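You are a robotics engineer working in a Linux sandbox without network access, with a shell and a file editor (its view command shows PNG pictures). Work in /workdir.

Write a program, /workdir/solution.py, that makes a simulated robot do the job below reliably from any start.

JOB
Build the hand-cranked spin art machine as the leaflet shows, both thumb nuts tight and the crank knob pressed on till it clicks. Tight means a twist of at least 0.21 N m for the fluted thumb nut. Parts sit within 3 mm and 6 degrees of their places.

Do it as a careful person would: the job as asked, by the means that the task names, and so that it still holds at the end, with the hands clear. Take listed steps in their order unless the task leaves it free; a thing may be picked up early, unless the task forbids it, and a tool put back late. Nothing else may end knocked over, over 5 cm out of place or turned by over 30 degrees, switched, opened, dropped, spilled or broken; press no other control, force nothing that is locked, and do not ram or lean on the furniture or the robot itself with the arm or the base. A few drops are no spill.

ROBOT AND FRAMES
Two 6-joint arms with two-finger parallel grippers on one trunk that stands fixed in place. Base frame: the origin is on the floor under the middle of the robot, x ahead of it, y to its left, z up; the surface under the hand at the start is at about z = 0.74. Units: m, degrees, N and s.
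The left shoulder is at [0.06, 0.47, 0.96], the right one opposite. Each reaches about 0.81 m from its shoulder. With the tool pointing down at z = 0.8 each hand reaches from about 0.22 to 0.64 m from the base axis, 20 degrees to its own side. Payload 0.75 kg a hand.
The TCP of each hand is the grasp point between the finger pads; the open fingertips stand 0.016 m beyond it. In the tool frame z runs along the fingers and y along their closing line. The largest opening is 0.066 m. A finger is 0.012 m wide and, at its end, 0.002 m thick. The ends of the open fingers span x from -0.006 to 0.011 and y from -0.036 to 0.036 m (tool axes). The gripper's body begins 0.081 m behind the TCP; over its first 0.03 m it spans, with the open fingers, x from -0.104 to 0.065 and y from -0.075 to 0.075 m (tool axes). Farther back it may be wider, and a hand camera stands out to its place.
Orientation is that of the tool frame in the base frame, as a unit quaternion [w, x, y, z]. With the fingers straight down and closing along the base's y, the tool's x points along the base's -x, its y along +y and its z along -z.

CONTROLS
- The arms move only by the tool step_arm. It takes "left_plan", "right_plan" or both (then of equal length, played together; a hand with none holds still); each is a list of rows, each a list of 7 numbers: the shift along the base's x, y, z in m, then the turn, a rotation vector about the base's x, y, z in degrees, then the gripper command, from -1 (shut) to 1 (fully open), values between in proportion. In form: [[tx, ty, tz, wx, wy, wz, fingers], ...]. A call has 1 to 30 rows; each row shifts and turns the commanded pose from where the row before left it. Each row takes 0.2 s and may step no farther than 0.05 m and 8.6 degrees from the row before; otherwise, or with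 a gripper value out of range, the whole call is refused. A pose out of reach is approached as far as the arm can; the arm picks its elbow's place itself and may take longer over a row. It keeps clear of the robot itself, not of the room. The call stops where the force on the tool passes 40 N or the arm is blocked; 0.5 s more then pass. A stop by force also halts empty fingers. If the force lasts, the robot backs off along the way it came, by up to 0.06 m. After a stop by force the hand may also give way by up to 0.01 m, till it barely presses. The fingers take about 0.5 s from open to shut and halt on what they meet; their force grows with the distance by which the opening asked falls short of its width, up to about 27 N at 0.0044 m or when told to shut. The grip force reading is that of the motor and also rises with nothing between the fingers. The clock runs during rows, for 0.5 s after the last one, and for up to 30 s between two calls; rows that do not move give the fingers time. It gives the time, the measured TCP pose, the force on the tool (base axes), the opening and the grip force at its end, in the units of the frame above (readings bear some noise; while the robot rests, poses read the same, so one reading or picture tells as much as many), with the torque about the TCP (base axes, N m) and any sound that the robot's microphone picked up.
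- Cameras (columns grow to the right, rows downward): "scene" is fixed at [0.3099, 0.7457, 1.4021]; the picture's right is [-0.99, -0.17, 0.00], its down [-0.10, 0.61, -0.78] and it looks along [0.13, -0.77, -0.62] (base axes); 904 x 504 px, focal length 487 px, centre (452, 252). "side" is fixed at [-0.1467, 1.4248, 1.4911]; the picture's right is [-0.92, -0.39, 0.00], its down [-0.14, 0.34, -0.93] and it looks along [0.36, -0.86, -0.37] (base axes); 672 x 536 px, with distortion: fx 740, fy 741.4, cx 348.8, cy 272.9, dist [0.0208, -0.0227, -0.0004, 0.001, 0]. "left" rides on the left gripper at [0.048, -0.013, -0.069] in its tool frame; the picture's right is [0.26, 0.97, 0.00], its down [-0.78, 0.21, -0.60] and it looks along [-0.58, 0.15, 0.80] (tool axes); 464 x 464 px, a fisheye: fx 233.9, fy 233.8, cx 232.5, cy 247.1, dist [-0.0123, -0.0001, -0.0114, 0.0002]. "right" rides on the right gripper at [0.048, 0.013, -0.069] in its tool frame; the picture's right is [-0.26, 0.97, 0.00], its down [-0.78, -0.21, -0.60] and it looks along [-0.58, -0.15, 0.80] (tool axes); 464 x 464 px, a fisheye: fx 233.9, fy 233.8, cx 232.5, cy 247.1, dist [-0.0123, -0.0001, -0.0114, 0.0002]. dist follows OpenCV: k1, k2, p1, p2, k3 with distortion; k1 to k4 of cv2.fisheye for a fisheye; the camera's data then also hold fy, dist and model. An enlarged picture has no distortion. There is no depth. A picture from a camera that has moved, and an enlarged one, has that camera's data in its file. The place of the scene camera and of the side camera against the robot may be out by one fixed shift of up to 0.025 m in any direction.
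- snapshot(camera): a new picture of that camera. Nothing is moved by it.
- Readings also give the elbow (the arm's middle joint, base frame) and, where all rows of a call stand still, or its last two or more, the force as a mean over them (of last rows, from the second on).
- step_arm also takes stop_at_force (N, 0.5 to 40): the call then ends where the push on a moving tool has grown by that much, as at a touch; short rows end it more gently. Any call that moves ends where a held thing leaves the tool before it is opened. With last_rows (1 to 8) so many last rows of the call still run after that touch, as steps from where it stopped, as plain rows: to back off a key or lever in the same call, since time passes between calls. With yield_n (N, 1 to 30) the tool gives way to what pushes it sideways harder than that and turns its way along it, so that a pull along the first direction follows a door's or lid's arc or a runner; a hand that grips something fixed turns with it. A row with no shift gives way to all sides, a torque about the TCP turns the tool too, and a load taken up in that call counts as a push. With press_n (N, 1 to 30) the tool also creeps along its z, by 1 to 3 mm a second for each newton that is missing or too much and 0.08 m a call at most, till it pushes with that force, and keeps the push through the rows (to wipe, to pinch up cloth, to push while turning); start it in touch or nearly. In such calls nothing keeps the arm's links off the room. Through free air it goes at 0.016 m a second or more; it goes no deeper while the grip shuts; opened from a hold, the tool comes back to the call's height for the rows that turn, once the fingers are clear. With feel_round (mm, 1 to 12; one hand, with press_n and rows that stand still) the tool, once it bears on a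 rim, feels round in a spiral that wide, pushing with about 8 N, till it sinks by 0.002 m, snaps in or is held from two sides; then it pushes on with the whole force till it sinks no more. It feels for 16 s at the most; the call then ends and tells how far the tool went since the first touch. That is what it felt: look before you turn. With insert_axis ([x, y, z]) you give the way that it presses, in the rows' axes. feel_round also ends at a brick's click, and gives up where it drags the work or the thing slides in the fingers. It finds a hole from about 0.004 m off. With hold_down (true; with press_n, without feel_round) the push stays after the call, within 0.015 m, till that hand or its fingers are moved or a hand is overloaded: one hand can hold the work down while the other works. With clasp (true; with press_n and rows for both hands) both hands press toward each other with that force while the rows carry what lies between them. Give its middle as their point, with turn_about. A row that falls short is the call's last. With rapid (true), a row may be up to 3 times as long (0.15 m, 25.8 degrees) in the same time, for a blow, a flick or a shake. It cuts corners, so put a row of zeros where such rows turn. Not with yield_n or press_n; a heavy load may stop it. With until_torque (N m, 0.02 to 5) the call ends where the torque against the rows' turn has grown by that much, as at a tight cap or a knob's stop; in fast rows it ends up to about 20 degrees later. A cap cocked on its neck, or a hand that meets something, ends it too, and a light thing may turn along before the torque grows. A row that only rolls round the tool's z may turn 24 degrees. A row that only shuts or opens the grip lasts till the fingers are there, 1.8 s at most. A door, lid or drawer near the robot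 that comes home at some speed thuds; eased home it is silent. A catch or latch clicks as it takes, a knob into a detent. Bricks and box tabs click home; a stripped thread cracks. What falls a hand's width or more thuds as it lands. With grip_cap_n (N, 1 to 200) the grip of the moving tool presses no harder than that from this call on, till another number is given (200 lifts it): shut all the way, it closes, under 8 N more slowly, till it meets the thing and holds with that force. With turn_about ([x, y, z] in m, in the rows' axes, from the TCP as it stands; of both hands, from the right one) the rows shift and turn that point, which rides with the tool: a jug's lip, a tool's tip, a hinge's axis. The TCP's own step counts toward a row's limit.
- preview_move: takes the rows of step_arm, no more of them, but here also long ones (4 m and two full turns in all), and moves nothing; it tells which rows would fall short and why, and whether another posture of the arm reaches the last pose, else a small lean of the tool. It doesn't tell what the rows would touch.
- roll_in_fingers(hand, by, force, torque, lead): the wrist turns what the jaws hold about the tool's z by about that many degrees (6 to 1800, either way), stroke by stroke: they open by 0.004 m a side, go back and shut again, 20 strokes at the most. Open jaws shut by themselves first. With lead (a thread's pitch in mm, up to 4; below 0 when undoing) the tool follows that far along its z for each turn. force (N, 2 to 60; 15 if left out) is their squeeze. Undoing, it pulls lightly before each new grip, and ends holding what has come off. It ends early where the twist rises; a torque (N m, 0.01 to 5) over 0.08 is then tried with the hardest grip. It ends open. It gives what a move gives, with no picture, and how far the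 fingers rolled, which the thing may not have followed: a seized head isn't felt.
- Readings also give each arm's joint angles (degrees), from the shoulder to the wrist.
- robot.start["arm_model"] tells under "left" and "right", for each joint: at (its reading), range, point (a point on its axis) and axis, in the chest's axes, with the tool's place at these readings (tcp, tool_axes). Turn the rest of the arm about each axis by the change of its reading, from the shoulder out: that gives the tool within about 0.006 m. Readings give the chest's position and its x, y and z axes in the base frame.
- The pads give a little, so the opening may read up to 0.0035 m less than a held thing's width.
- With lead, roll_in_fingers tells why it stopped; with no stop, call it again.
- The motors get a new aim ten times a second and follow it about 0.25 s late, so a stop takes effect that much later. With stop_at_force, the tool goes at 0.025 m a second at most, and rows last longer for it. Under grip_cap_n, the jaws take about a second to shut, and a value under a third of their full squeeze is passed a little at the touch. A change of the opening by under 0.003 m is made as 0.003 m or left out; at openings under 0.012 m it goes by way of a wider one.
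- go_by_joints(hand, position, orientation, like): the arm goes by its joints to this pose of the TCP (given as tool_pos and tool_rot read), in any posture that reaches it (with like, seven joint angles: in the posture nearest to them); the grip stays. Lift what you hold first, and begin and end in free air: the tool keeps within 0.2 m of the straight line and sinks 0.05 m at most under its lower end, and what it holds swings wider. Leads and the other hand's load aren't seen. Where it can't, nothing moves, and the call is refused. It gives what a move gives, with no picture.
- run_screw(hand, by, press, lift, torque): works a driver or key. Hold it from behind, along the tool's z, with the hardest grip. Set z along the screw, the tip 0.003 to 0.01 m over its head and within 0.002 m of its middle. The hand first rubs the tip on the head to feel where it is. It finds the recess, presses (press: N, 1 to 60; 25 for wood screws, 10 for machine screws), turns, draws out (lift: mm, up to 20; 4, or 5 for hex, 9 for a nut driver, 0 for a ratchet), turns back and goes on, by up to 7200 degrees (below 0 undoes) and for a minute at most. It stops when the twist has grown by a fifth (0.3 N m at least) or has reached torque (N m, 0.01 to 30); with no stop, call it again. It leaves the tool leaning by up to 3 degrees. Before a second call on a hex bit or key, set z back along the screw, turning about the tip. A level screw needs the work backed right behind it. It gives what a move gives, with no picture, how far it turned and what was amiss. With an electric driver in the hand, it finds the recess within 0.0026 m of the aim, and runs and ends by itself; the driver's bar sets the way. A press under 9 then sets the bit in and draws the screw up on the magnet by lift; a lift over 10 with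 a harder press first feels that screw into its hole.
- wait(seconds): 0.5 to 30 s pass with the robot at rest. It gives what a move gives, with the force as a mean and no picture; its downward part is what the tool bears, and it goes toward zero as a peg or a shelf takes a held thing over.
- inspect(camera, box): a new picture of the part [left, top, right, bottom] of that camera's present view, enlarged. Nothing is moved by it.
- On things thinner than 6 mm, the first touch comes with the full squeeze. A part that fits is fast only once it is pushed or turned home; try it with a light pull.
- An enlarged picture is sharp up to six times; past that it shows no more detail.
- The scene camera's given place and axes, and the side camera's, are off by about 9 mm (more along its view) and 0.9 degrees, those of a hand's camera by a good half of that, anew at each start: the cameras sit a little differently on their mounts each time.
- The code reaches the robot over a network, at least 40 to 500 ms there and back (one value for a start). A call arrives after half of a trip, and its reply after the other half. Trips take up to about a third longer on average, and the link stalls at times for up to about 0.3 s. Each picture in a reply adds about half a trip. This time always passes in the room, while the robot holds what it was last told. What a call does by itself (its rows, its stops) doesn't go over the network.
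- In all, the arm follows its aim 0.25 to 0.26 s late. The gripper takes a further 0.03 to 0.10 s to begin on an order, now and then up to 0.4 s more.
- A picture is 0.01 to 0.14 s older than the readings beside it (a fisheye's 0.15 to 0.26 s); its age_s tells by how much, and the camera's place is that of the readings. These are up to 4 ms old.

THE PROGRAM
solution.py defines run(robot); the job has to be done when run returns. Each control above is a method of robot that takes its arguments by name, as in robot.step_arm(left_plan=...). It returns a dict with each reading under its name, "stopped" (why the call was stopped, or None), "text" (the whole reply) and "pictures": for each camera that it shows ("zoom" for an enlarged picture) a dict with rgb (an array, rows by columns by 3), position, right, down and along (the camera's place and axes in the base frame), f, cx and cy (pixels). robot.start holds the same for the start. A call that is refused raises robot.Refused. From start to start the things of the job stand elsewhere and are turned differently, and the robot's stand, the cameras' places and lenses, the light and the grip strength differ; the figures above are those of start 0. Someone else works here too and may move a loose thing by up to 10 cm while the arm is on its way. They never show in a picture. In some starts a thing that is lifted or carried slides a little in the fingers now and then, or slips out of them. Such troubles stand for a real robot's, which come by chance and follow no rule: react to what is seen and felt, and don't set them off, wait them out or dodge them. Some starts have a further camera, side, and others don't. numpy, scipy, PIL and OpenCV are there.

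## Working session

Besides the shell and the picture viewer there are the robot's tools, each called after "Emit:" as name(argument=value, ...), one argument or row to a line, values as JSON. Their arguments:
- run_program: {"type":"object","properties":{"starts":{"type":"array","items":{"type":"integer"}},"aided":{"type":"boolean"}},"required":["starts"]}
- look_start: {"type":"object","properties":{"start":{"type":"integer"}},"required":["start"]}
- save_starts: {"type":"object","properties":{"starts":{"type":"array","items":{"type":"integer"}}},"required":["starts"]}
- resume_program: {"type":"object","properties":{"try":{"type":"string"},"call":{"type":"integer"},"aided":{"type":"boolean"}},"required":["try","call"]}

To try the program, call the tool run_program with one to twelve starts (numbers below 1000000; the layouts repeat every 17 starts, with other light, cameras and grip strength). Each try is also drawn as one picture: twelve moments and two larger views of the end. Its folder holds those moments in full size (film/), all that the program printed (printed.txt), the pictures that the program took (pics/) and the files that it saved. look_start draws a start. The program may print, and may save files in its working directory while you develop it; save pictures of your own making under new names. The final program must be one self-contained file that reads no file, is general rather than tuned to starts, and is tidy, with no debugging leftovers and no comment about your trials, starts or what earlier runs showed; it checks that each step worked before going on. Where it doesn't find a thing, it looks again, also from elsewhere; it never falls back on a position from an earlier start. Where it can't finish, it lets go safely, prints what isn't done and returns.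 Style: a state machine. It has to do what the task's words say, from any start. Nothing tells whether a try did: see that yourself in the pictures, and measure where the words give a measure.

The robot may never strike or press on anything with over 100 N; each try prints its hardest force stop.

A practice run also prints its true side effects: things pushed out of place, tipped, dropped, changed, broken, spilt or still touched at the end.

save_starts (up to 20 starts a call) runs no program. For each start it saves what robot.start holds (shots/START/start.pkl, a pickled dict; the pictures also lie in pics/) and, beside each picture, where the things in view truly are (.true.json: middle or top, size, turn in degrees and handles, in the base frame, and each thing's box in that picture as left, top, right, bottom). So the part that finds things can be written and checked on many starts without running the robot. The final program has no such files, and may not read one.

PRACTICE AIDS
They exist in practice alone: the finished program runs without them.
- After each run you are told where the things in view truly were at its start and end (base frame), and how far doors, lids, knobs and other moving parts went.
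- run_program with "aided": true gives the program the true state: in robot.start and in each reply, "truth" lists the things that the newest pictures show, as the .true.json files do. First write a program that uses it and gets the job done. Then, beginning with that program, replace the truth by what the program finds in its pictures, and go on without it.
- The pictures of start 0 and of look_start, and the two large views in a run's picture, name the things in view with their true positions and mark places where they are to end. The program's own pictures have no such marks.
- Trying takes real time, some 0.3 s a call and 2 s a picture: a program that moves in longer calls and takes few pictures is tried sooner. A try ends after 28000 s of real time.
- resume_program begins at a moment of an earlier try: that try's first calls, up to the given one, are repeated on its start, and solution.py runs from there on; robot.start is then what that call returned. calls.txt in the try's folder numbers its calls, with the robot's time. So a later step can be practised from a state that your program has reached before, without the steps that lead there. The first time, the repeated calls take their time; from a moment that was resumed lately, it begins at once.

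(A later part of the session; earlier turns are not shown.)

```bash
cd /workdir; cat src/g_arm.py src/h_find.py
```

```text
from f_belief import *


# ---------------------------------------------------------------- one arm: its calibration, its moves and its camera

OPEN = 0.066


class Setback(Exception):
    """A step did not work out."""


class Stopped(Setback):
    """The robot cut a move short."""


class Arm:
    """Works in true hand poses. Its error is made of joint offsets, the stand's twist, the hand's twist and a drift."""

    OFFSETS, STAND, WRIST, DRIFT = slice(0, 6), slice(6, 12), slice(12, 18), slice(18, 24)
    SPREAD = np.r_[1.2, 0.8, 1.0, 3.5, 2.5, 3.5, np.diag(spread([1.5, 1.5, 3], 0.15)), np.diag(spread(1, 0.3)),
                   np.diag(spread(0.7, 0.15))]
    FINGER_FRAME = shift(0.0027, 0, -0.0015)
    DEAD_BAND = np.array([0.17, 0.78, 0.42, 0.13, 0.22, 0.2])
    JITTER = np.array([0.08, 0.1, 0.12, 0.08, 0.14, 0.1])

    def __init__(self, robot, side, belief):
        self.robot, self.side, self.belief = robot, side, belief
        self.error = np.zeros(len(self.SPREAD))
        belief.reset(self, np.diag(self.SPREAD))
        self.lead = np.outer([-1, 1], self.DEAD_BAND)
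        self.way = np.zeros(6)
        self.asked, self.held, self.grasp, self.sounds = OPEN, None, None, []
        self.read(robot.start)
        self.aim = forward(side, self.q - self.sag(self.q))[0]
        self.looked_at = self.q
        self.view = View(robot.start["pictures"][side])
        self.mount = inv(forward(side, self.q)[0]) @ self.view.given

    # -- calibration

    def correct(self, change):
        self.error += change

    def frames(self):
        stand = twisted(shift(*shoulder(self.side)), self.error[self.STAND]) @ shift(*-shoulder(self.side))
        return stand, twisted(self.FINGER_FRAME, self.error[self.WRIST] + self.error[self.DRIFT])

    def hand_at(self, q):
        stand, wrist = self.frames()
        return stand @ forward(self.side, q + self.error[self.OFFSETS])[0] @ wrist

    def joints_for(self, hands):
        stand, wrist = self.frames()
        return inverse(self.side, inv(stand) @ hands @ inv(wrist)) - self.error[self.OFFSETS]

    def reach(self, hands):
        """From the shoulder to the wrist."""
        stand, wrist = self.frames()
        return (inv(stand) @ hands @ inv(wrist) @ shift(z=-HAND))[..., :3, 3] - shoulder(self.side)

    @property
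    def hand(self):
        return self.hand_at(self.q)

    @property
    def camera(self):
        return self.hand @ self.mount

    def sensitivity(self, point):
        """The twist about a point that rides on the hand, for each part of the error."""
        hand, points, axes = forward(self.side, self.q + self.error[self.OFFSETS])

        def turns(about, pivots):
            return np.vstack([np.cross(about, point - pivots).T, about.T])

        def frame(about, pivot):
            return np.hstack([np.vstack([about.T, np.zeros((3, 3))]), turns(about, pivot)])
        wrist = frame(hand[:3, :3].T, hand[:3, 3])
        return np.hstack([np.radians(turns(axes, points)), frame(np.eye(3), shoulder(self.side)), wrist, wrist])

    def calibrate_mount(self):
        """Finds the camera's true place on the hand from the open fingers. Tells whether that worked."""
        views = [self.picture(), self.picture([132, 110, 332, 310])]
        hand = pose(tool_rotation(0), (0, 0, 1))
        things, camera = hand_things(hand, OPEN), hand @ self.mount
        for used, mm, degrees in ((views[:1], 6, 0.5), (views, 1.5, 0.3)):
            fit = Fit(used, camera, things[:2], things, np.vstack([spread(mm, degrees), np.zeros((12, 6))]), rounds=5)
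            camera = fit.camera
        if fit.overall > 0.6:
            self.mount = inv(hand) @ camera
        return fit.overall > 0.6

    # -- readings and pictures

    def read(self, reply):
        """Takes the joint angles from a reply, sharpened by the finer readings of the tool and the elbow."""
        side = self.side
        q = np.delete(reply[side + "_joint angles"], 2).astype(float)
        tool, points, axes = forward(side, q)
        elbow = np.radians(np.cross(axes, points[2] - points).T) * [1, 1, 0, 0, 0, 0]
        off = difference(pose(quat_matrix(reply[side + "_tool_rot"]), reply[side + "_tool_pos"]), tool)
        weight = 1 / np.repeat([0.035, 0.035, 1e-4, 7e-4, 3e-4], 3)
        self.q = q + np.linalg.lstsq(np.vstack([np.eye(6), jacobian(side, q), elbow]) * weight[:, None],
                                     np.r_[np.zeros(6), off, reply[side + "_elbow"] - points[2]] * weight, rcond=None)[0]
        self.opening, self.force = reply[side + "_opening"], np.array(reply[side + "_force"])
        self.reply = reply

    def rest(self, seconds=0.5):
        self.read(self.robot.wait(seconds=seconds))

    def picture(self, box=None):
        travel = np.linalg.norm(self.q - self.looked_at)
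        kept = np.ones(len(self.error))
        kept[self.DRIFT] = np.exp(-travel / 30)
        self.belief.fade(self, kept, np.diag(self.SPREAD * np.sqrt(1 - kept ** 2)))
        self.error, self.looked_at = self.error * kept, self.q
        if box is None:
            self.view = View(self.robot.snapshot(camera=self.side)["pictures"][self.side])
            return self.view
        return View(self.robot.inspect(camera=self.side, box=[int(x) for x in box])["pictures"]["zoom"], self.view.white)

    def pixels(self, points):
        return self.view.project(apply(inv(self.camera), np.atleast_2d(points)))

    def close_up(self, points, margin=10):
        """An enlarged picture of the part of the view that shows these points."""
        pixels = np.clip(self.pixels(points), 0, self.view.size)
        half = np.clip(np.ptp(pixels, axis=0).max() / 2 + margin, 40, 120)
        middle = np.clip((pixels.min(0) + pixels.max(0)) / 2, half, self.view.size - half)
        return self.picture([*middle - half, *middle + half])

    def own_things(self):
        """What of the hand and its load may hide things."""
        hand = self.hand
        if self.held:
            self.held.pose = hand @ inv(self.grasp)
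        return hand_things(hand, self.opening + 0.001 * bool(self.held)) + [self.held] * bool(self.held)

    # -- moves

    @staticmethod
    def sag(q):
        upper, fore = np.sin(np.radians(q[1] + 11)), np.sin(np.radians(q[1] + q[2]))
        return np.array([0, 0.8 * upper + 0.53 * fore, 0.45 * fore, 0, 0, 0])

    def take_aim(self):
        """Sets the commanded pose outright, so that it is known exactly."""
        reply = self.robot.go_by_joints(hand=self.side, position=self.aim[:3, 3].tolist(),
                                        orientation=matrix_quat(self.aim[:3, :3]).tolist(),
                                        like=np.insert(self.q, 2, 0).tolist())
        self.read(reply)

    def send(self, aims, **options):
        """Commands these poses in turn, one a row."""
        rows = []
        for aim in aims:
            step = difference(aim, self.aim)
            parts = int(max(np.linalg.norm(step[:3]) / 0.049, np.linalg.norm(step[3:]) / np.radians(8.5))) + 1
            rows += [[*step[:3] / parts, *np.degrees(step[3:]) / parts, 2 * self.asked / OPEN - 1]] * parts
            self.aim = aim
        for first in range(0, len(rows), 30):
            self.absorb(self.robot.step_arm(**{self.side + "_plan": np.array(rows[first:first + 30]).tolist()}, **options))

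    def absorb(self, reply):
        self.read(reply)
        if reply["stopped"]:
            self.aim, self.way = forward(self.side, self.q)[0], np.zeros(6)
            raise Stopped(reply["stopped"])

    def command(self, q):
        """The pose to ask for so that the joints come to rest at these angles."""
        lead = self.lead.mean(0) + self.way * (self.lead[1] - self.lead[0]) / 2
        return forward(self.side, q - self.sag(q) + lead)[0]

    def follow(self, path, free=True, linger=0, **options):
        """Goes through joint angles, leading each joint by its dead band. Moves in free air teach it the bands."""
        aims, last = [], self.q
        for q in path:
            moving = np.abs(q - last) > 0.02
            self.way = np.where(moving, np.sign(q - last), self.way * 0.5)
            aims.append(self.command(q))
            last = np.where(moving, q, last)
        self.send(aims + aims[-1:] * linger, **options)
        if free:
            miss = np.clip(self.q - path[-1], -1, 1) * (np.abs(self.way) > 0.9)
            self.lead -= miss * np.where(np.outer([-1, 1], self.way) > 0, 0.6, 0.3)
            middle, band = self.lead.mean(0), (self.lead[1] - self.lead[0]) / 2
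            self.lead = middle + np.outer([-1, 1], np.clip(band, 0.6 * self.DEAD_BAND, 1.6 * self.DEAD_BAND))

    def glide(self, hands, pace=0.035, **options):
        """Goes through hand poses that lie close together, at about this pace a row, easing in and out."""
        steps = np.array([difference(b, a) for a, b in zip(hands, hands[1:])])
        effort = np.maximum(np.linalg.norm(steps[:, :3], axis=1) / pace, np.linalg.norm(steps[:, 3:], axis=1) / 0.125)
        done = np.r_[0, np.cumsum(effort + 1e-6)]
        count = int(np.ceil(done[-1] + min(done[-1], 1.5)))
        speed = np.minimum(np.minimum(np.arange(count) + 1.5, count - np.arange(count)), 2.5)
        joints = self.joints_for(np.array(hands))
        stops = np.cumsum(speed) / speed.sum() * done[-1]
        self.follow(np.array([np.interp(stops, done, joints[:, j]) for j in range(6)]).T, **options)

    def line(self, goal, pace=0.02, **options):
        self.glide(straight(self.hand, goal), pace, **options)

    def home_in(self, goal, point, within=0.0005, lever=0.06, tries=6):
        """Nudges the joints till a point of the hand is where the goal puts it. Only joints that help are moved."""
        choices = (np.arange(1, 64)[:, None] >> np.arange(6)) & 1 > 0
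        weight = np.array([1, 1, 0.5, lever, lever, lever])
        for attempt in range(tries + 1):
            here = self.hand @ shift(*point)
            off = difference(goal @ shift(*point), here) * weight
            if np.linalg.norm(off) < within or attempt == tries:
                return np.linalg.norm(off)
            J = self.sensitivity(here[:3, 3])[:, self.OFFSETS] * weight[:, None]
            options = []
            for used in choices:
                change = np.zeros(6)
                change[used] = np.linalg.solve(J[:, used].T @ J[:, used] + 1e-9 * np.eye(used.sum()), J[:, used].T @ off)
                options.append((np.sum((off - J @ change) ** 2) + np.sum((J * self.JITTER * used) ** 2), change))
            self.follow([self.q + min(options, key=lambda option: option[0])[1]], linger=1)

    def grip(self, opening, rows=1, **options):
        self.asked = float(np.clip(opening, 0, OPEN))
        self.send([self.aim] * rows, **options)


def straight(start, goal):
    step = difference(goal, start)
    count = int(max(np.linalg.norm(step[:3]) / 0.01, np.linalg.norm(step[3:]) / 0.06)) + 1
    return [twisted(start, step * k / count) for k in range(count + 1)]
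from g_arm import *


# ---------------------------------------------------------------- finding parts in a picture

KEY_COLOURS = {"bush": "brass", "pillar": "steel", "crank gear": "orange", "double gear": "green",
               "spindle gear": "yellow", "bridge": "white", "nut": "black", "teal bottle": "teal",
               "pink bottle": "pink", "bowl": "blue", "cradle": "purple", "canvas": "white", "ring": "red",
               "crank arm": "orange", "knob": "black"}
OBLONG = ("bridge", "cradle", "canvas", "crank arm")
REVERSIBLE = ("bush", "pillar", "canvas")
PILLAR_MOUTH = Shape([Solid("black", Cone(40, 41, 6.3))])


def resting_poses(kind):
    """The ways in which a part can lie on a level surface, upright first."""
    points = SHAPES[kind].outline(UP, 0.002)[:, :3]
    centre = points.mean(0) * [1, 0, 1]
    turns = [rot([np.radians(angle), 0, 0]) for angle in range(360)]
    heights = np.array([-((points - centre) @ R[2]).min() for R in turns])
    lowest = heights <= ndimage.minimum_filter1d(heights, 25, mode="wrap")
    last = 90 if kind in REVERSIBLE else 270 if kind == "crank arm" else 180
    return [pose(turns[k], -turns[k] @ centre + heights[k] * UP) for k in range(last + 1) if lowest[k] or k == 0]


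RESTS = {kind: resting_poses(kind) for kind in KEY_COLOURS}


class Scan:
    """The patches of colour in a view that the known things do not explain."""

    def __init__(self, view, camera, things):
        self.view, self.camera, self.things = view, camera, things
        self.eye, size = camera[:3, 3], tuple(int(n) for n in view.size)
        grid = np.stack(np.meshgrid(*(np.arange(0.5, n, 2) for n in size)), -1)
        rays = self.rays(grid.reshape(-1, 2))
        depth, colour, _, owner = cast(things, self.eye, rays)
        furniture = np.array([thing.kind not in KEY_COLOURS and thing.kind != "base" for thing in things] + [False])
        blind = furniture[owner] | (depth > 0.6) | ~view.shows(grid.reshape(-1, 2), 4)
        self.depth, self.colour, blind = (cv2.resize(np.float32(x).reshape(grid.shape[:2]), size, interpolation=cv2.INTER_NEAREST)
                                          for x in (depth, colour, blind))
        self.usable = ~grown(blind > 0, 3)
        self.hue, self.sat, self.value = hue_sat_value(cv2.GaussianBlur(view.rgb, (0, 0), 0.6))

    def rays(self, pixels):
        return self.view.rays(pixels) @ self.camera[:3, :3].T

    def ground(self, pixel, height):
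        ray = self.rays(np.array([pixel]))[0]
        return self.eye + ray * (height - self.eye[2]) / min(ray[2], -0.05)

    def shown(self, *colours):
        return np.isin(self.colour, [COLOURS.index(colour) for colour in colours])

    def backdrop(self, window, grounds=("table", "slate")):
        """The brightness of the ground round each pixel."""
        level = np.zeros_like(self.value)
        for ground in grounds:
            known = self.shown(ground) & self.usable & (self.sat < 0.3)
            nearest = ndimage.distance_transform_edt(~known[::2, ::2], return_distances=False, return_indices=True)
            filled = np.uint8(np.clip(self.value[::2, ::2][tuple(nearest)], 0, 255))
            smooth = cv2.resize(cv2.medianBlur(filled, window), self.value.shape[::-1])
            level = np.where(self.shown("slate") | (ground == "table"), smooth, level)
        return level

    def mask(self, colour):
        if colour in HUES:
            mask, alike = likeness(colour, self.hue, self.sat) > 0.5, [colour, "orange" if colour == "brass" else colour]
        elif colour == "white":
            mask, alike = (self.value > 1.09 * self.backdrop(61)) & (self.sat < 0.2), ["white", "steel"]
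        else:
            mask = (self.value < {"black": 0.55, "steel": 0.85}[colour] * self.backdrop(31)) & (self.sat < 0.35)
            alike = [c for c in COLOURS if c not in ("table", "slate")]
        return mask & self.usable & ~grown(self.shown(*alike), 2)

    def blobs(self, colour, join=1):
        """The pixels of each patch of a colour."""
        mask = self.mask(colour)
        labels, _ = ndimage.label(grown(mask, join))
        labels *= mask
        brightness = self.value / (self.backdrop(31, ("table",)) + 1)
        for k, box in enumerate(ndimage.find_objects(labels)):
            pixels = np.argwhere(labels[box] == k + 1)[:, ::-1] + [box[1].start, box[0].start]
            dull = np.median(brightness[pixels[:, 1], pixels[:, 0]]) < 0.92
            if len(pixels) >= 12 and (dull or colour != "brass"):
                yield pixels

    def guesses(self, blob, shape, colour, rests, yaws):
        """Poses in which the shape covers the blob, each with its overlap, the best first."""
        centre = blob.mean(0)
        column, row = np.rint(centre).astype(int)
        behind = self.eye + self.rays(centre[None])[0] * self.depth[row, column]
        floor = behind[2] if TABLE_Z + 0.005 < behind[2] < TABLE_Z + 0.02 else TABLE_Z
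        across = 2 * shape.radius * self.view.f[0] / np.linalg.norm(self.ground(centre, floor + shape.high[2]) - self.eye)
        if not 0.35 * across < np.ptp(blob, axis=0).max() + 2 < 1.6 * across:
            return []
        stride = max(int(np.sqrt(np.prod(np.ptp(blob, axis=0) + 0.6 * across)) / 40), 1)
        low, high = np.maximum(blob.min(0) - int(0.3 * across), 0), np.minimum(blob.max(0) + int(0.3 * across), self.view.size)
        pixels = np.mgrid[low[0]:high[0]:stride, low[1]:high[1]:stride].reshape(2, -1).T
        pixels = pixels[self.usable[pixels[:, 1], pixels[:, 0]]]
        own = np.zeros(self.usable.shape, bool)
        own[blob[:, 1], blob[:, 0]] = True
        own, depth, rays = own[pixels[:, 1], pixels[:, 0]], self.depth[pixels[:, 1], pixels[:, 0]], self.rays(pixels)
        found = []
        for rest in rests if own.sum() > 8 else ():
            for angle in np.arange(0, 360, 360 / yaws(rest)):
                thing = Thing(None, pose(rot_z(angle), (0, 0, floor)) @ rest, shape)
                height = thing.middle[2]
                thing.pose[:3, 3] += self.ground(centre, height) - thing.middle
                for _ in range(3):
                    far, colours, _, _ = cast([thing], self.eye, rays)
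                    covers = (colours == COLOURS.index(colour)) & (far < depth + 0.002)
                    overlap = (covers & own).sum() / (covers | own).sum()
                    if not covers.any():
                        break
                    step = self.ground(pixels[own].mean(0), height) - self.ground(pixels[covers].mean(0), height)
                    thing.pose[:3, 3] += step
                    if overlap < 0.2 or np.linalg.norm(step) < 0.06 * shape.radius:
                        break
                found.append((overlap, thing.pose))
        return sorted(found, key=lambda guess: -guess[0])

    def candidates(self, kind, fallen):
        """For each patch that may be such a part: some distinct poses that explain it."""
        rests = RESTS[kind] if fallen else RESTS[kind][1:2] if kind == "knob" else RESTS[kind][:1]
        searches = [(SHAPES[kind], KEY_COLOURS[kind], rests)]
        if kind == "pillar":
            searches = [(PILLAR_MOUTH, "black", rests[:1]), (SHAPES[kind], "steel", rests[1:])]

        def yaws(rest):
            return 1 if abs(rest[2, 2]) > 0.99 and kind not in OBLONG else 48 if kind == "bridge" else 16
        for shape, colour, rests in searches:
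            for blob in self.blobs(colour) if rests else ():
                chosen = []
                guesses = self.guesses(blob, shape, colour, rests, yaws)
                for overlap, at in guesses:
                    distinct = all(np.linalg.norm(difference(at, other)[3:]) > 0.7 for other in chosen)
                    if overlap > max(0.35, 0.75 * guesses[0][0]) and distinct and len(chosen) < 3:
                        chosen.append(at)
                if chosen:
                    yield chosen

    def in_sight(self, thing):
        """The share of a thing that neither the picture's rim nor a known thing hides."""
        points = thing.points
        pixels = self.view.project(apply(inv(self.camera), points))
        column, row = np.clip(np.rint(pixels), 0, self.view.size - 1).astype(int).T
        before = np.linalg.norm(points - self.eye, axis=1) < self.depth[row, column] + 0.005
        return np.mean(self.view.shows(pixels) & before)

    def stands_out(self, thing):
        """Whether a white thing is brighter than the table nearly all round."""
        rim = thing.points[thing.points[:, 2] > thing.middle[2] - 0.003]
        pixels = self.view.project(apply(inv(self.camera), rim))
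        inside = np.zeros(self.usable.shape, np.uint8)
        cv2.fillConvexPoly(inside, cv2.convexHull(np.int32(np.rint(pixels))), 1)
        round_it = grown(inside, 7) & ~grown(inside, 3)
        level = np.median(self.value[inside > 0])
        return np.mean((self.value[round_it] < 0.95 * level) & (self.usable | self.shown("paper"))[round_it]) > 0.8

    def bases(self):
        """Poses of the base that pairs of teal and pink rings suggest."""
        height = TABLE_Z + HOLDER_TOP / 1e3 - 0.004
        teals, pinks = ([self.ground(blob.mean(0), height) for blob in self.blobs(colour) if len(blob) > 60]
                        for colour in ("teal", "pink"))
        for teal in teals:
            for pink in pinks:
                if abs(np.linalg.norm(teal - pink) * 1e3 - 2 * HOLDER_Y) < 20:
                    across = unit(teal - pink)
                    R = np.array([np.cross(across, UP), across, UP]).T
                    yield pose(R, (*(teal + pink)[:2] / 2, TABLE_Z)) @ shift(x=STUD_X / 1e3)


def disc(radius):
    return np.uint8(np.hypot(*np.mgrid[-radius:radius + 1, -radius:radius + 1]) <= radius + 0.1)


def grown(mask, pixels):
    return cv2.dilate(np.uint8(mask), disc(pixels)) > 0
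```

```bash
cd /workdir; cat src/i_world.py src/j_space.py src/k_plan.py
```

```text
from h_find import *


# ---------------------------------------------------------------- what is known of the things on the table

KIT = {**dict.fromkeys(KEY_COLOURS, 1), "bush": 3, "pillar": 2, "nut": 2}
SMALL = ("bush", "pillar", "nut", "knob", "crank arm", "spindle gear")
LOPSIDED = ("bridge", "knob", "crank arm")
DECK = Shape([Solid(None, block(770, 833, 360, 1220))])
LEAFLET_STAND = Shape([Solid(None, block(0, 3, 480, 260, (0, 135)))])
TABLE_LOW, TABLE_HIGH = np.array([-0.25, -0.7]), np.array([0.5, 0.7])


def on_table(thing):
    """How far off a part may be that was found on the table."""
    wide = 3 + 50 * thing.shape.radius
    return spread([wide, wide, 0.3], [0.3, 0.3, {"nut": 15, "spindle gear": 10}.get(thing.kind, 4 if wide > 6 else 8)])


class World:
    def __init__(self, robot):
        self.belief = Belief()
        self.arms = {side: Arm(robot, side, self.belief) for side in SIDES}
        self.things = [Thing("deck", shift(), DECK)]
        self.base = self.leaflet = None
        self.fallen = set()

    @property
    def certain(self):
        return [thing for thing in self.things if not thing.doubted]

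    def scene(self, arm):
        return self.certain + arm.own_things()

    def loose(self, kind):
        return [thing for thing in self.things if thing.kind == kind and thing.seat is None and not thing.doubted]

    def missing(self):
        kinds = [thing.kind for thing in self.certain]
        kinds += [arm.held.kind for arm in self.arms.values() if arm.held]
        return [kind for kind, count in KIT.items() if kinds.count(kind) < count]

    def add(self, thing, root):
        self.things.append(thing)
        self.belief.reset(thing, root)

    def observe(self, arm, views, subjects):
        """Learns from a fit of the subjects and gives those that fit. What is seated rides with the base."""
        seen = self.belief.observe(arm, views, subjects, self.certain) if subjects else []
        for thing in self.things:
            if thing.seat is not None and thing in seen:
                thing.seat = inv(self.base.pose) @ thing.pose
            elif thing.seat is not None:
                thing.pose = self.base.pose @ thing.seat
        return seen

    def look(self, arm):
        """Takes a picture, learns from the loose things in it and doubts those that it should show but doesn't."""
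        view = arm.picture()
        near = [thing for thing in self.certain if thing.seat is None and view.shows(arm.pixels(thing.points)).mean() > 0.25
                and np.linalg.norm(thing.middle - arm.camera[:3, 3]) < 0.38 + thing.shape.radius]
        seen = self.observe(arm, [view], [thing for thing in near if thing is self.base])
        parts = [thing for thing in near if thing.kind in KIT]
        seen += self.observe(arm, [view], parts)
        for thing in parts:
            if thing not in seen:
                again = Thing(thing.kind, thing.pose)
                others = [other for other in self.scene(arm) if other is not thing]
                fit = fit_alone([view], arm.camera, again, others, on_table(thing))
                if fit.count[0] >= 20 and fit.overall > GOOD_FIT + 0.1:
                    thing.pose = again.pose
                    self.belief.reset(thing, on_table(thing) / 2)
                thing.doubted = fit.count[0] >= 20 and fit.overall < GOOD_FIT - 0.1
        return seen

    def find_base(self, arm):
        view = arm.picture()
        root = np.hstack([np.vstack([spread(3, 2.5), np.zeros((6, 6))]),
                          np.vstack([np.zeros((6, 6)), spread([6, 6, 0.3], [0.1, 0.1, 3])])])
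        for at in Scan(view, arm.camera, self.scene(arm)).bases():
            base = Thing("base", at)
            if Fit([view], arm.camera, [base], self.things + [base], root, 6, riders=arm.own_things()).overall > 0.6:
                self.base = base
                self.add(base, spread([15, 15, 0.3], [0.1, 0.1, 3]))
                return bool(self.observe(arm, [view], [base]))
        return False

    def find_leaflet(self, arm):
        """The leaflet stands somewhere behind the base. It is in the way, and its drawings are not parts."""
        tries = [Thing("leaflet", pose(rot_z(-90), self.base.pose[:3, 3] + (0.235, y, 0))) for y in np.arange(-0.3, 0.31, 0.06)]
        fits = [fit_alone([arm.view], arm.camera, thing, self.scene(arm), spread([25, 25, 0.5], [0.5, 0.5, 5]), 5)
                for thing in tries]
        best = max(fits, key=lambda fit: fit.overall * (fit.count[0] > 80))
        if best.overall > 0.82 and best.count[0] > 80:
            self.leaflet = best.subjects[0]
            stand = Thing("stand", self.leaflet.pose, LEAFLET_STAND)
            self.things = [thing for thing in self.things if thing.kind not in KIT
                           or LEAFLET_STAND.distance(apply(inv(stand.pose), thing.middle[None]) * [1, 1, 0])[0] > 0]
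            self.things += [self.leaflet, stand]

    def discover(self, arm, kinds):
        """Searches the newest picture for parts of these kinds, the large ones first. Gives those found."""
        if {"nut", "knob", "pillar"} & set(kinds):
            kinds = {"nut", "knob", "pillar", *kinds}
        found, close_ups = [], []
        for small in (False, True):
            group = [kind for kind in KIT if kind in kinds and (kind in SMALL) == small]
            scan = Scan(arm.view, arm.camera, self.scene(arm)) if group else None
            offers = [self.examine(arm, scan, kind, guesses, close_ups)
                      for kind in group for guesses in scan.candidates(kind, kind in self.fallen)]
            for thing in sorted(filter(None, offers), key=lambda thing: -thing.score):
                rivals = [other for other in self.certain if overlapping(thing, other)]
                if all(other.kind in KIT and other.seat is None and other.score < thing.score - 0.1 for other in rivals):
                    self.things = [other for other in self.things if other not in rivals]
                    self.add(thing, on_table(thing))
                    found.append(thing)
        if found:
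            self.observe(arm, [arm.view, *close_ups], found)
        missing = self.missing()
        self.things = [thing for thing in self.things if not thing.doubted or thing.kind in missing]
        return found

    def examine(self, arm, scan, kind, guesses, close_ups):
        """The best of some guesses as a thing, if its edges are where they should be."""
        things, offers = self.scene(arm), []
        for at in guesses:
            thing = Thing(kind, at)
            place = (thing.middle - self.base.pose[:3, 3])[:2]
            if scan.in_sight(thing) < 0.75 or (place < TABLE_LOW).any() or (place > TABLE_HIGH).any():
                continue
            thing.score = fit_alone([arm.view], arm.camera, thing, things, on_table(thing)).overall
            if kind in SMALL and thing.score > 0.5:
                inside = apply(inv(arm.camera), thing.points)
                if not any(view.shows(view.project(inside)).all() for view in close_ups):
                    close_ups.append(arm.close_up(thing.points))
                view = max(close_ups, key=lambda view: view.shows(view.project(inside)).mean())
                thing.score = fit_alone([view], arm.camera, thing, things, on_table(thing) / 2).overall
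            if thing.score > 0.82 and scan.stands_out(thing) if KEY_COLOURS[kind] == "white" else thing.score > GOOD_FIT:
                offers.append(thing)
        return max(offers, key=lambda thing: thing.score, default=None)


def overlapping(a, b):
    if np.linalg.norm(a.middle - b.middle) > a.shape.radius + b.shape.radius:
        return False
    return any(np.mean(one.shape.distance(apply(inv(one.pose), other.points)) < -0.001) > 0.08
               or one.shape.distance(apply(inv(one.pose), other.middle[None]))[0] < -0.001 for one, other in ((a, b), (b, a))) \
        or np.linalg.norm(a.middle - b.middle) < 0.008 + 0.3 * min(a.shape.radius, b.shape.radius) * (a.kind == b.kind)
from i_world import *


# ---------------------------------------------------------------- room for the hand

CELL, MAP_LOW, MAP_SIZE = 0.002, np.array([-0.1, -1.0]), np.array([600, 1000])
MARGINS = ((0.003, 0.0005), (0.01, 0.005), (0.024, 0.022))
MAX_REACH = 0.595


def skin(corners, spacing):
    """Points spread over the surface of a convex body."""
    hull = Hull(corners)
    low, high = hull.corners.min(0), hull.corners.max(0)
    points = np.mgrid[tuple(slice(a, b, complex(0, np.ceil((b - a) / spacing) + 1)) for a, b in zip(low, high))].reshape(3, -1).T
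    points = points[np.abs(hull.faces(points).max(1)) < 0.55 * spacing]
    for _ in range(3):
        points = points - hull.faces(points).max(1)[:, None] * hull.normal(points)
    return np.vstack([points, hull.corners])


def prism(outline, half_width):
    return [(x, y, z) for x, z in outline for y in (-half_width, half_width)]


BODY_POINTS = np.vstack([
    skin(prism([(-27, -67), (-27, -100), (30, -100), (30, -67)], 76), 0.01),
    skin(prism([(-103, -93), (-62, -111), (-76, -143), (-118, -124)], 24), 0.012),
    skin(prism([(-27, -105), (-65, -112), (-76, -143), (-27, -135)], 14), 0.014),
    skin(prism([(27, -62), (52, -58), (68, -72), (55, -92), (27, -92)], 26), 0.01),
    skin(prism([(-30, -100), (32, -100), (32, -225), (-30, -225)], 40), 0.025)])
TIP_POINTS = skin(FINGERS[1].solids[0].body.corners * 1e3, 0.0035)
KNUCKLE_POINTS = np.vstack([skin(solid.body.corners * 1e3, 0.01) for solid in FINGERS[1].solids[1:]])


def hand_points(opening):
    """Points on the hand, and which of them belong to the fingers' tips."""
    tips, knuckles = (np.vstack([(points + (0, opening / 2, 0)) * (1, side, 1) for side in (-1, 1)])
                      for points in (TIP_POINTS, KNUCKLE_POINTS))
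    points = np.vstack([tips, knuckles, BODY_POINTS])
    return points, np.arange(len(points)) < len(tips)


def footprint(thing):
    """The cells of the map that lie under a thing, and its height over them."""
    low, high = (np.clip(np.rint((corner[:2] - MAP_LOW) / CELL).astype(int) + more, 0, MAP_SIZE)
                 for corner, more in ((thing.points.min(0), -2), (thing.points.max(0), 3)))
    cells = np.s_[low[0]:high[0], low[1]:high[1]]
    ground = np.c_[np.mgrid[cells].reshape(2, -1).T * CELL + MAP_LOW, np.full(np.prod(high - low), TABLE_Z)]
    eye = thing.middle + 200 * UP
    rays = (ground - eye) / np.linalg.norm(ground - eye, axis=1, keepdims=True)
    return cells, (eye[2] + rays[:, 2] * cast([thing], eye, rays)[0]).reshape(high - low)


class Space:
    """The height of all that is in the way, with a fine, a fair and a wide margin."""

    def __init__(self, world, without=None):
        height = np.full(MAP_SIZE, TABLE_Z - 0.0005, np.float32)
        for thing in world.things:
            if thing is not without:
                cells, top = footprint(thing)
                height[cells] = np.maximum(height[cells], top)
        if world.base:
            x, y = ((world.base.pose[:2, 3] + (TABLE_HIGH[0], TABLE_LOW[1] - 0.02) - MAP_LOW) / CELL).astype(int)
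            height[x:], height[:, :max(y, 0)] = 2.0, 2.0
        self.heights = np.array([cv2.dilate(height, disc(int(np.ceil(wide / CELL)))) + high for wide, high in MARGINS])

    def intrusion(self, poses, points, margin):
        """For each pose and point: how far it lies under the height with that margin."""
        at = np.float32(poses[:, :3, :3]) @ np.float32(points.T) + np.float32(poses[:, :3, 3:])
        x, y = (np.clip(((at[:, k] - np.float32(MAP_LOW[k])) / np.float32(CELL) + 0.5).astype(np.int32), 0, MAP_SIZE[k] - 1)
                for k in (0, 1))
        return self.heights[margin, x, y] - at[:, 2]

    def crowding(self, hands, opening):
        """A cost for each hand pose: infinite where it touches something, small where it comes close."""
        points, tips = hand_points(opening)
        cost = np.full(len(hands), np.inf)
        for part in np.array_split(np.arange(len(hands)), len(hands) // 200 + 1):
            part = part[self.intrusion(hands[part], points, 1 - tips).max(1) < 0]
            close = self.intrusion(hands[part], points, 2 - tips)
            cost[part] = np.clip(close[:, ~tips].max(1) / 0.02, 0, 1) + 0.5 * np.clip(close[:, tips].max(1) / 0.01 - 0.5, 0, 1)
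        return cost

    def route(self, arm, goal):
        """Hand poses from here to the goal that rise over all in between."""
        start, end = arm.q, arm.joints_for(goal)
        count = int(np.abs(end - start).max() / 2) + 2
        hands = np.array([arm.hand_at(q) for q in np.linspace(start, end, count)])
        points = hand_points(arm.opening)[0]
        if arm.held:
            points = np.vstack([points, apply(inv(arm.grasp), arm.held.shape.points)])
        lift = np.clip(self.intrusion(hands, points, 2).max(1), 0, 0.3)
        way = np.r_[0, np.cumsum([np.linalg.norm(difference(b, a) * (1, 1, 0, 0.1, 0.1, 0.1)) for a, b in zip(hands, hands[1:])])]
        level = hands[:, 2, 3] + lift
        lift = (level - 0.5 * np.maximum(np.abs(way[:, None] - way) - 0.02, 0)).max(1) - hands[:, 2, 3]
        over = [raised(hand, height) for hand, height in zip(hands, lift)]
        return [within_reach(arm, hand) for hand in straight(hands[0], over[0])[:-1] + over + straight(over[-1], goal)[1:]]


def within_reach(arm, hand):
    """The pose, drawn level toward the shoulder as far as the arm's length demands."""
    out = arm.reach(hand)
    excess = np.linalg.norm(out[:2]) - np.sqrt(max(MAX_REACH ** 2 - out[2] ** 2, 0.01))
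    return shift(*-unit(out[:2]) * max(excess, 0)) @ hand
from j_space import *


# ---------------------------------------------------------------- choosing grasps and places

TIP, PAD = 0.016, np.array([0.0007, 0.0, 0.012])
ROLL_AXIS = -Arm.FINGER_FRAME[0, 3]
ANY_WAY, LENGTHWISE = range(0, 360, 15), (0, 180)
LEANS = (0, 4, 8, 14, 20, 27, 35, 45, 55, 65, 90)
HOVER = 0.05
# Where a part may be held (mm): x and the height of the finger tips, its width there, the headings, a cost.
HOLDS = {"bush": [(0, 1.5, 19.9, ANY_WAY, 0)],
         "pillar": [(0, 22, 18, ANY_WAY, 0)],
         "crank gear": [(0, 13, 21.7, ANY_WAY, 0)],
         "double gear": [(0, 19.5, 21.8, ANY_WAY, 0)],
         "spindle gear": [(0, 19.5, 21.9, ANY_WAY, 0)],
         "bridge": [(-3, 1.5, 45.2, LENGTHWISE, 0), (SPINDLE_X, 9.8, 28, ANY_WAY, 1.0)],
         "nut": [(0, 5, 30, ANY_WAY, 0)],
         "teal bottle": [(0, 65, 18.8, ANY_WAY, 0)],
         "pink bottle": [(0, 65, 18.8, ANY_WAY, 0)],
         "bowl": [(0, 7.7, 36.4, ANY_WAY, 0)],
         "cradle": [(0, 9, 57.4, LENGTHWISE, 0)],
         "canvas": [(0, 4, 49.6, LENGTHWISE, 0)],
         "ring": [(76.85, 5, 19.7, ANY_WAY, 0)],
         "crank arm": [(0, 3, 27.7, (-30, -15, 0, 15, 30, 150, 165, 180, 195, 210), 0)],
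         "knob": [(0, 6, 21.6, ANY_WAY, 0)]}


def opening_for(width):
    return np.minimum(width + 0.014, OPEN)


@functools.lru_cache(None)
def grasps_of(kind):
    """Hand poses in a part's frame, with the part's width and a cost for each."""
    found = []
    for x, height, width, headings, cost in HOLDS[kind]:
        points, tips = hand_points(opening_for(width / 1e3))
        for lean in sorted({*LEANS, *(-lean for lean in LEANS)}):
            slant = np.radians(abs(lean))
            pad = PAD * (0, 1, 1) + (ROLL_AXIS, 0, 0) if kind == "nut" else PAD
            up = height / 1e3 + 0.004 * np.cos(slant) + 0.005 * np.sin(slant)
            for k, heading in enumerate(headings):
                middle = rot_z(heading) @ (0, x / 1e3, up) if kind == "ring" else (x / 1e3, 0, up)
                grasp = pose(tool_rotation(heading, lean), middle) @ shift(*-pad)
                if k == 0 or kind in OBLONG:
                    free = SHAPES[kind].distance(apply(grasp, points[~tips])).min() > 0.003
                if free:
                    found.append((grasp, width / 1e3, cost + (lean / 60) ** 2 + abs(lean) * 0.5 * (kind == "nut")))
    return tuple(np.array(column) for column in zip(*found))


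def strain(arm, hands):
    """A cost for each hand pose: infinite where the arm can't take it, large where it is awkward."""
    q, out = arm.joints_for(hands), arm.reach(hands)
    length = np.linalg.norm(out, axis=1)
    possible = ((q > JOINT_LOW + 8) & (q < JOINT_HIGH - 8)).all(1) & (q[:, 4] > 22) & (np.abs(q[:, 3]) < 110) \
        & (length < MAX_REACH) & (np.linalg.norm(out[:, :2], axis=1) > 0.14) & (hands[:, 2, 2] < -0.4)
    cost = 1 + hands[:, 2, 2] + 0.3 * np.clip((length - 0.565) / 0.03, 0, 1) ** 2 + 0.1 * (q[:, 5] / 120) ** 2 \
        + 0.3 * (q[:, 3] / 60) ** 2
    return np.where(possible, cost, np.inf)


def rate(space, arm, places, grasps, widths, rise):
    """The cost of each grasp at each place of the part, where the hand must also be able to rise."""
    hands = (np.array(places)[:, None] @ grasps).reshape(-1, 4, 4)
    widths = np.tile(widths, len(places))
    cost = strain(arm, hands) + strain(arm, raised(hands, rise))
    for width in np.unique(widths):
        rows = np.flatnonzero(np.isfinite(cost) & (widths == width))
        _, first, same = np.unique(np.rint(hands[rows, :3].reshape(-1, 12) * 2e3), axis=0, return_index=True, return_inverse=True)
        if len(rows):
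            cost[rows] += space.crowding(hands[rows[first]], opening_for(width))[same.ravel()]
    return cost.reshape(len(places), -1)


class Move:
    """One arm takes a part with one grasp and brings it to a goal: its seat, or a spot on the table."""

    def __init__(self, cost, arm, part, grasp, width, goal, final):
        self.cost, self.arm, self.part, self.grasp, self.width = cost, arm, part, grasp, width
        self.goal, self.final = goal, final


def plan(world, part, goals, goal_costs, rise):
    """The cheapest move of a part to one of the goals, or else to a spot from where it can get there."""
    space, arms = Space(world, without=part), list(world.arms.values())
    grasps, widths, costs = grasps_of(part.kind)
    level = np.abs((part.pose @ grasps)[:, 2, 1]) < 0.2
    grasps, widths, costs = grasps[level], widths[level], costs[level]
    picks, puts, moves = {}, {}, []
    for arm in arms:
        turn = np.abs(arm.joints_for(raised(part.pose @ grasps, HOVER)) - arm.q).max(1)
        picks[arm] = rate(space, arm, [part.pose], grasps, widths, HOVER)[0] + costs + np.minimum(turn / 150, 0.3)
        puts[arm] = 1.5 * rate(space, arm, goals, grasps, widths, rise) + np.array(goal_costs)[:, None]
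        total = picks[arm] + puts[arm]
        k, g = np.unravel_index(np.argmin(total), total.shape)
        moves.append(Move(total[k, g], arm, part, grasps[g], widths[g], goals[k], True))
    best = min(moves, key=lambda move: move.cost)
    if best.cost > 3.5:
        best = min([best, *detours(world, space, part, goals, goal_costs, rise, picks, grasps, widths)], key=lambda move: move.cost)
    return best if np.isfinite(best.cost) else None


def cheapest(costs, count=30):
    order = np.argsort(costs)[:count]
    return order[np.isfinite(costs[order])]


def detours(world, space, part, goals, goal_costs, rise, picks, grasps, widths):
    """Moves to free spots on the table, each with the cost of the whole way to a goal."""
    later, later_widths, later_costs = grasps_of(part.kind)
    puts = {arm: (1.5 * rate(space, arm, goals, later, later_widths, rise) + np.array(goal_costs)[:, None]).min(0) + later_costs
            for arm in picks}
    firsts = {arm: cheapest(picks[arm], 100) for arm in picks}
    seconds = {arm: cheapest(puts[arm], 100) for arm in picks}
    yaws = ANY_WAY if part.kind in OBLONG or tilt(part.pose) > 20 else (0,)
    for spot in free_spots(world, space, part, yaws, [arm for arm in picks if len(firsts[arm]) or len(seconds[arm])]):
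        onward = min(np.min(rate(space, arm, [spot], later[g], later_widths[g], HOVER)[0] + puts[arm][g], initial=np.inf)
                     for arm, g in seconds.items())
        for arm, g in firsts.items():
            if len(g) and np.isfinite(onward):
                total = picks[arm][g] + rate(space, arm, [spot], grasps[g], widths[g], HOVER)[0]
                k = g[np.argmin(total)]
                yield Move(total.min() + onward + 1.5, arm, part, grasps[k], widths[k], spot, False)


def free_spots(world, space, part, yaws, arms, count=40):
    """Poses of a part, upright on the table and clear of all else, as near to the arms as may be."""
    grid = np.mgrid[-0.17:0.26:0.03, -0.45:0.46:0.03].reshape(2, -1).T + world.base.pose[:2, 3]
    grid = grid[grid[:, 0] > 0.22]
    spots = np.array([pose(rot_z(angle), (*place, TABLE_Z)) for place in grid for angle in yaws])
    outline = part.shape.points[::len(part.shape.points) // 150 + 1] * (1, 1, 0) + 0.024 * UP
    spots = spots[(space.intrusion(spots, outline, 2).max(1) < 0)
                  & (apply_all(spots, outline)[..., 0].min(1) > world.base.pose[0, 3] - 0.2)]
    far = np.max([np.linalg.norm(spots[:, :2, 3] - shoulder(arm.side)[:2], axis=1) for arm in world.arms.values()], 0)
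    far += np.random.default_rng(len(spots)).uniform(0, 0.08, len(spots))
    return spots[np.argsort(far)[:count]]


def apply_all(poses, points):
    return points @ poses[:, :3, :3].transpose(0, 2, 1) + poses[:, None, :3, 3]


def viewpoint(space, arm, point, distance, heading, lean=0):
    """The free hand pose nearest to this heading and lean from which the camera looks at the point."""
    ways = np.mgrid[-90:91:15, 0:51:5].reshape(2, -1).T
    behind = unit([-0.08, 0, 1]) * distance + arm.mount[:3, 3]
    hands = np.array([pose(tool_rotation(heading + turn, slant), point) @ shift(*-behind) for turn, slant in ways])
    cost = np.isinf(strain(arm, hands) + space.crowding(hands, OPEN)) * 1e9 + (ways[:, 0] / 2) ** 2 + (ways[:, 1] - lean) ** 2
    return hands[np.argmin(cost)] if cost.min() < 1e9 else None
```

```bash
cd /workdir; cat solution.py dev/off.py dev/t28.py dev/t30.py dev/viz.py
```

```text
import sys,os; sys.path[:0]=['/workdir/src','/workdir/dev']
from g_arm import *
import pickle
np.set_printoptions(precision=2,suppress=True,linewidth=200)
def run(robot):
    tr=robot.start['truth']; tr=tr['things'] if isinstance(tr,dict) else tr
    b=np.array([t for t in tr if t['name']=='spin art base'][0]['centre'])
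    B=Belief(); arms={s:Arm(robot,s,B) for s in SIDES}; log=[]; f=open('log.txt','w')
    def go(a,T):
        q0,q1=a.q,a.joints_for(T); a.glide([a.hand_at(q0+(q1-q0)*k/20) for k in range(21)]); print('go',a.side,a.q-q1,file=f)
    def park(a): go(a,pose(tool_rotation(0),(0.25,0.42*SIDES[a.side],1.03)))
    for a in arms.values():
        a.take_aim(); print(a.reply['text'][-300:],a.q-a.joints_for(a.aim@a.FINGER_FRAME),file=f); park(a)
    for s,a in arms.items():
        for k,(dx,dy) in enumerate(((-.1,.12),(.15,.12),(.15,.42),(-.1,.42))):
            for lean in range(0,50,5):
                R=tool_rotation(0,lean); T=pose(R,np.array([b[0]+dx,b[1]+dy*SIDES[s],.74])-R@(unit([-.08,0,1])*.3+a.mount[:3,3]))
                if a.joints_for(T)[2]>30: break
            go(a,T); a.rest()
            if k==0: print('mount',a.calibrate_mount(),file=f)
            p=robot.snapshot(camera=s)['pictures'][s]; Z=[robot.inspect(camera=s,box=[u,70,u+150,220])['pictures']['zoom'] for u in (90,230)]
            log.append(dict(side=s,q=a.q,mount=a.mount,p=p,Z=Z,lean=lean))
        rng=np.random.default_rng(1); T=pose(tool_rotation(30*-SIDES[s],10),(b[0]-.03,b[1]+.1*SIDES[s],.9)); go(a,T)
        for k in range(6):
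            G=twisted(T,np.r_[rng.normal(size=3)*.003,rng.normal(size=3)*.01]); a.line(G); out=[]
            for n in range(7):
                out.append(a.home_in(G,[0,0,.016],tries=0)*1000)
                if out[-1]<.4: break
                a.home_in(G,[0,0,.016],within=.0004,tries=1)
            a.rest(); e0=difference(G,a.hand)[:3]*1000; G=raised(G,-.007); a.line(G,.003); print('fine',np.array(out),'rest',e0,'down',difference(G,a.hand)[:3]*1000,file=f)
        print(a.lead,file=f); park(a)
    pickle.dump((tr,log),open('survey.pkl','wb'))
from viz import *
from g_arm import *
import time
NAMES={'spin art base':'base','brass bush':'bush','spacer pillar':'pillar','bridge bar':'bridge','splash bowl':'bowl','canvas cradle':'cradle','mini canvas':'canvas','guard ring':'ring'}
def true_things(tr):
    out=[];nb=0
    for t in tr:
        k=NAMES.get(t['name'],t['name'])
        if k=='spin paint bottle': k=('pink bottle','teal bottle')[nb]; nb+=1
        if k in SHAPES: out.append(Thing(k,tpose(t)))
    return out
def fake_arm(side,B):
    a=Arm.__new__(Arm); a.side=side; a.belief=B; a.error=np.zeros(24); B.reset(a,np.diag(Arm.SPREAD)); a.held=None; a.opening=OPEN; a.looked_at=None
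    a.mount=pose(None,(.048,0,-.069)); return a
def set_arm(a,l):
    a.q,a.mount=l['q'],l['mount']
    if a.looked_at is None: a.looked_at=a.q
    travel=np.linalg.norm(a.q-a.looked_at); kept=np.ones(24); kept[18:]=np.exp(-travel/30)
    a.belief.fade(a,kept,np.diag(a.SPREAD*np.sqrt(1-kept**2))); a.error,a.looked_at=a.error*kept,a.q
def load(s): return pickle.load(open('/workdir/runs/010_start%s/survey.pkl'%s,'rb'))
from off import *
from j_space import *
print(len(BODY_POINTS),len(TIP_POINTS),len(KNUCKLE_POINTS))
def fakeworld():
    W=World.__new__(World); W.belief=Belief(); W.arms={k:fake_arm(k,W.belief) for k in SIDES}; W.things=[Thing("deck", shift(), DECK)]; W.base=W.leaflet=None; W.fallen=set(); return W
def upz(v,box):
    # fake zoom by resampling the fisheye
    c=v.rays(np.array([[(box[0]+box[2])/2,(box[1]+box[3])/2]]))[0]; co=v.rays(np.array([[box[0],box[1]],[box[2],box[3]],[box[0],box[3]],[box[2],box[1]]],float)); fl=co[:,:2]/co[:,2:]
    lo,hi=fl.min(0),fl.max(0); f=200/(hi-lo).max(); g=np.stack(np.meshgrid(np.arange(200),np.arange(200)),-1).reshape(-1,2); r=np.c_[(g+.5)/f+lo,np.ones(len(g))]
    return View(dict(rgb=v.sample(v.project(r).reshape(200,200,2)),f=f,cx=-lo[0]*f,cy=-lo[1]*f,right=[1,0,0],down=[0,1,0],along=[0,0,1],position=[0,0,0]),np.ones(3,np.float32))
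ims=[]
for s in map(int,sys.argv[1:]):
    tr,log=load(s); TT=true_things(tr); W=fakeworld(); t0=time.time(); nz=[0]
    for n,l in enumerate(log):
        a=W.arms[l['side']]; set_arm(a,l); a.view=View(l['p'])
        def pic(box=None,a=a,l=l):
            if box is None: return a.view
            nz[0]+=1
            for z,u in zip(l['Z'],(90,230)):
                if u+15<(box[0]+box[2])/2<u+135 and 85<(box[1]+box[3])/2<205: return View(z,a.view.white)
            return upz(a.view,box)
        a.picture=pic
        if not W.base: print(s,'base',W.find_base(a),end=' ')
        W.look(a)
        if not W.leaflet: W.find_leaflet(a); print('leaf',n,bool(W.leaflet),end=' ')
        d=[t.kind for t in W.things if t.doubted]
        if d: print('doubt',n,d,end=' ')
        W.discover(a,KIT)
        sc=W.scene(a); ims.append(overlay(a.view,a.camera,[t for t in sc if t.kind in KIT or t.kind=='base'],sc,scale=1,gamma=.8))
    print('missing',W.missing(),'zooms',nz,'%.1f s'%(time.time()-t0))
    out=[]
    for t in W.things:
        if t.kind in KIT or t.kind=='base':
            m=[u for u in TT if u.kind==t.kind]
            if m:
                u=min(m,key=lambda u:np.linalg.norm(u.middle-t.middle)); e=np.linalg.norm(apply(inv(TT[0].pose),u.middle)-apply(inv(W.base.pose),t.middle))*1e3; dy=(yaw(u.pose)-yaw(t.pose)+180)%360-180
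                out.append('%s %.0f/%.1f'%(t.kind,t.score*100,e)+(' y%.0f'%dy if t.kind in OBLONG else '')+('!!' if e>8 else ''))
            else: out.append('%s %.0f'%(t.kind,t.score*100))
    print('   ',', '.join(out))
    for a in W.arms.values(): del a.picture
    pickle.dump(W,open('W%d.pkl'%s,'wb'))
sheet(ims[-8:],4)
from off import *
from k_plan import *
def world_of(s):
    import json,glob
    st=pickle.load(open('/workdir/shots/%d/start.pkl'%s,'rb')); seen={}
    for f in glob.glob('/workdir/shots/%d/pics/*.true.json'%s):
        j=json.load(open(f)); j=j['things'] if isinstance(j,dict) else j
        if len(j)>len(seen): seen=j
    W=World.__new__(World); W.belief=Belief(); W.arms={k:fake_arm(k,W.belief) for k in SIDES}; W.things=[Thing("deck", shift(), DECK)]+true_things(seen); W.base=[t for t in W.things if t.kind=='base'][0]
    for a in W.arms.values(): a.q=a.joints_for(pose(tool_rotation(0),(0.25,0.42*SIDES[a.side],1.03)))
    W.things.append(Thing('leaflet',pose(rot_z(-90),W.base.pose[:3,3]+(.215,0,0))))
    return W
ST=[('bush',85,0,16,24,40),('bush',12,0,16,24,40),('bush',-56,0,16,24,40),('crank gear',85,0,24,4,35),('double gear',12,0,24,24,35),('spindle gear',-56,0,24,4,35),('pillar',158,0,16,24,70),('pillar',-158,0,16,24,70),('bridge',0,0,57,1,45),('nut',158,0,65,24,20),('nut',-158,0,65,24,20),('teal bottle',-158,50,16,24,25),('pink bottle',-158,-50,16,24,25),('bowl',-56,0,65,24,40),('cradle',-56,0,81.3,2,25),('canvas',-56,0,98.3,2,20),('ring',-56,0,108.6,24,20),('crank arm',85,0,65.5,1,25),('knob',123,0,75.2,24,30)]
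if __name__=='__main__':
  for s in map(int,sys.argv[1:]):
    W=world_of(s); b=W.base.pose; t0=time.time(); out=[]
    for k,at in (('nut',b@shift(.1,-.13)),('nut',b@shift(.24,-.1)),('crank arm',b@shift(-.215,.1)@pose(rot_z(90))),('knob',b@shift(-.03,-.13)@pose(rot_z(s*50))@RESTS['knob'][1])): W.things.append(Thing(k,at))
    for kind,x,y,z,n,rise in ST:
        goals=[b@pose(rot_z(360*k/n),np.array([x,y,z])/1e3) for k in range(n)]; txt=kind+':'
        for it in range(3):
            ms=[m for m in (plan(W,p,goals,np.zeros(n),rise/1e3) for p in W.loose(kind)) if m]
            if not ms: txt+='NONE' if W.loose(kind) else '-'; break
            m=min(ms,key=lambda m:m.cost); txt+='%s%s%.0f/%.0f(%.1f)'%('' if m.final else 'via',m.arm.side[0].upper(),180-tilt(m.part.pose@m.grasp),180-tilt(m.goal@m.grasp),m.cost)
            m.part.pose=m.goal
            if m.final: m.part.seat=np.eye(4); break
        out.append(txt)
    print(s,b[:2,3],'%.0fs'%(time.time()-t0),' '.join(out),flush=True)
import sys; sys.path[:0]=['/workdir/src','/workdir/dev']
from e_vision import *
import pickle
np.set_printoptions(precision=2,suppress=True,linewidth=200)
def overlay(view,camera,subjects,things,scale=2,gamma=.7,spacing=4):
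    im=(255*(np.clip(view.rgb,0,255)/255)**gamma).astype(np.uint8)
    im=cv2.resize(im,None,fx=scale,fy=scale,interpolation=cv2.INTER_CUBIC)
    e=Edges(view,camera,subjects,things,spacing=spacing,most=2000) if subjects else None
    if e and len(e.points):
        sc,off=e.search(3); m=(sc*np.exp(-.5*(off/e.slack[:,None])**2)).max(1)
        for p,k in zip(e.pixels,m):
            q=((p+.5)*scale-.5)*16
            cv2.circle(im,(int(q[0]),int(q[1])),12,(0,255,0) if k>.3 else (255,0,255),-1,cv2.LINE_AA,4)
    return im
def sheet(ims,cols,path='/workdir/dev/m.png'):
    h=max(i.shape[0] for i in ims); w=max(i.shape[1] for i in ims)
    out=np.zeros((h*((len(ims)+cols-1)//cols),w*cols,3),np.uint8)
    for k,i in enumerate(ims): out[k//cols*h:k//cols*h+i.shape[0],k%cols*w:k%cols*w+i.shape[1]]=i
    cv2.imwrite(path,out[...,::-1])
def tpose(t): return pose(rot_z(t['yaw']),(*t['centre'][:2],t['foot_top_z'][0]))
def truth(L):
    tr=L[0]['r']['truth']; return tr['things'] if isinstance(tr,dict) else tr
```

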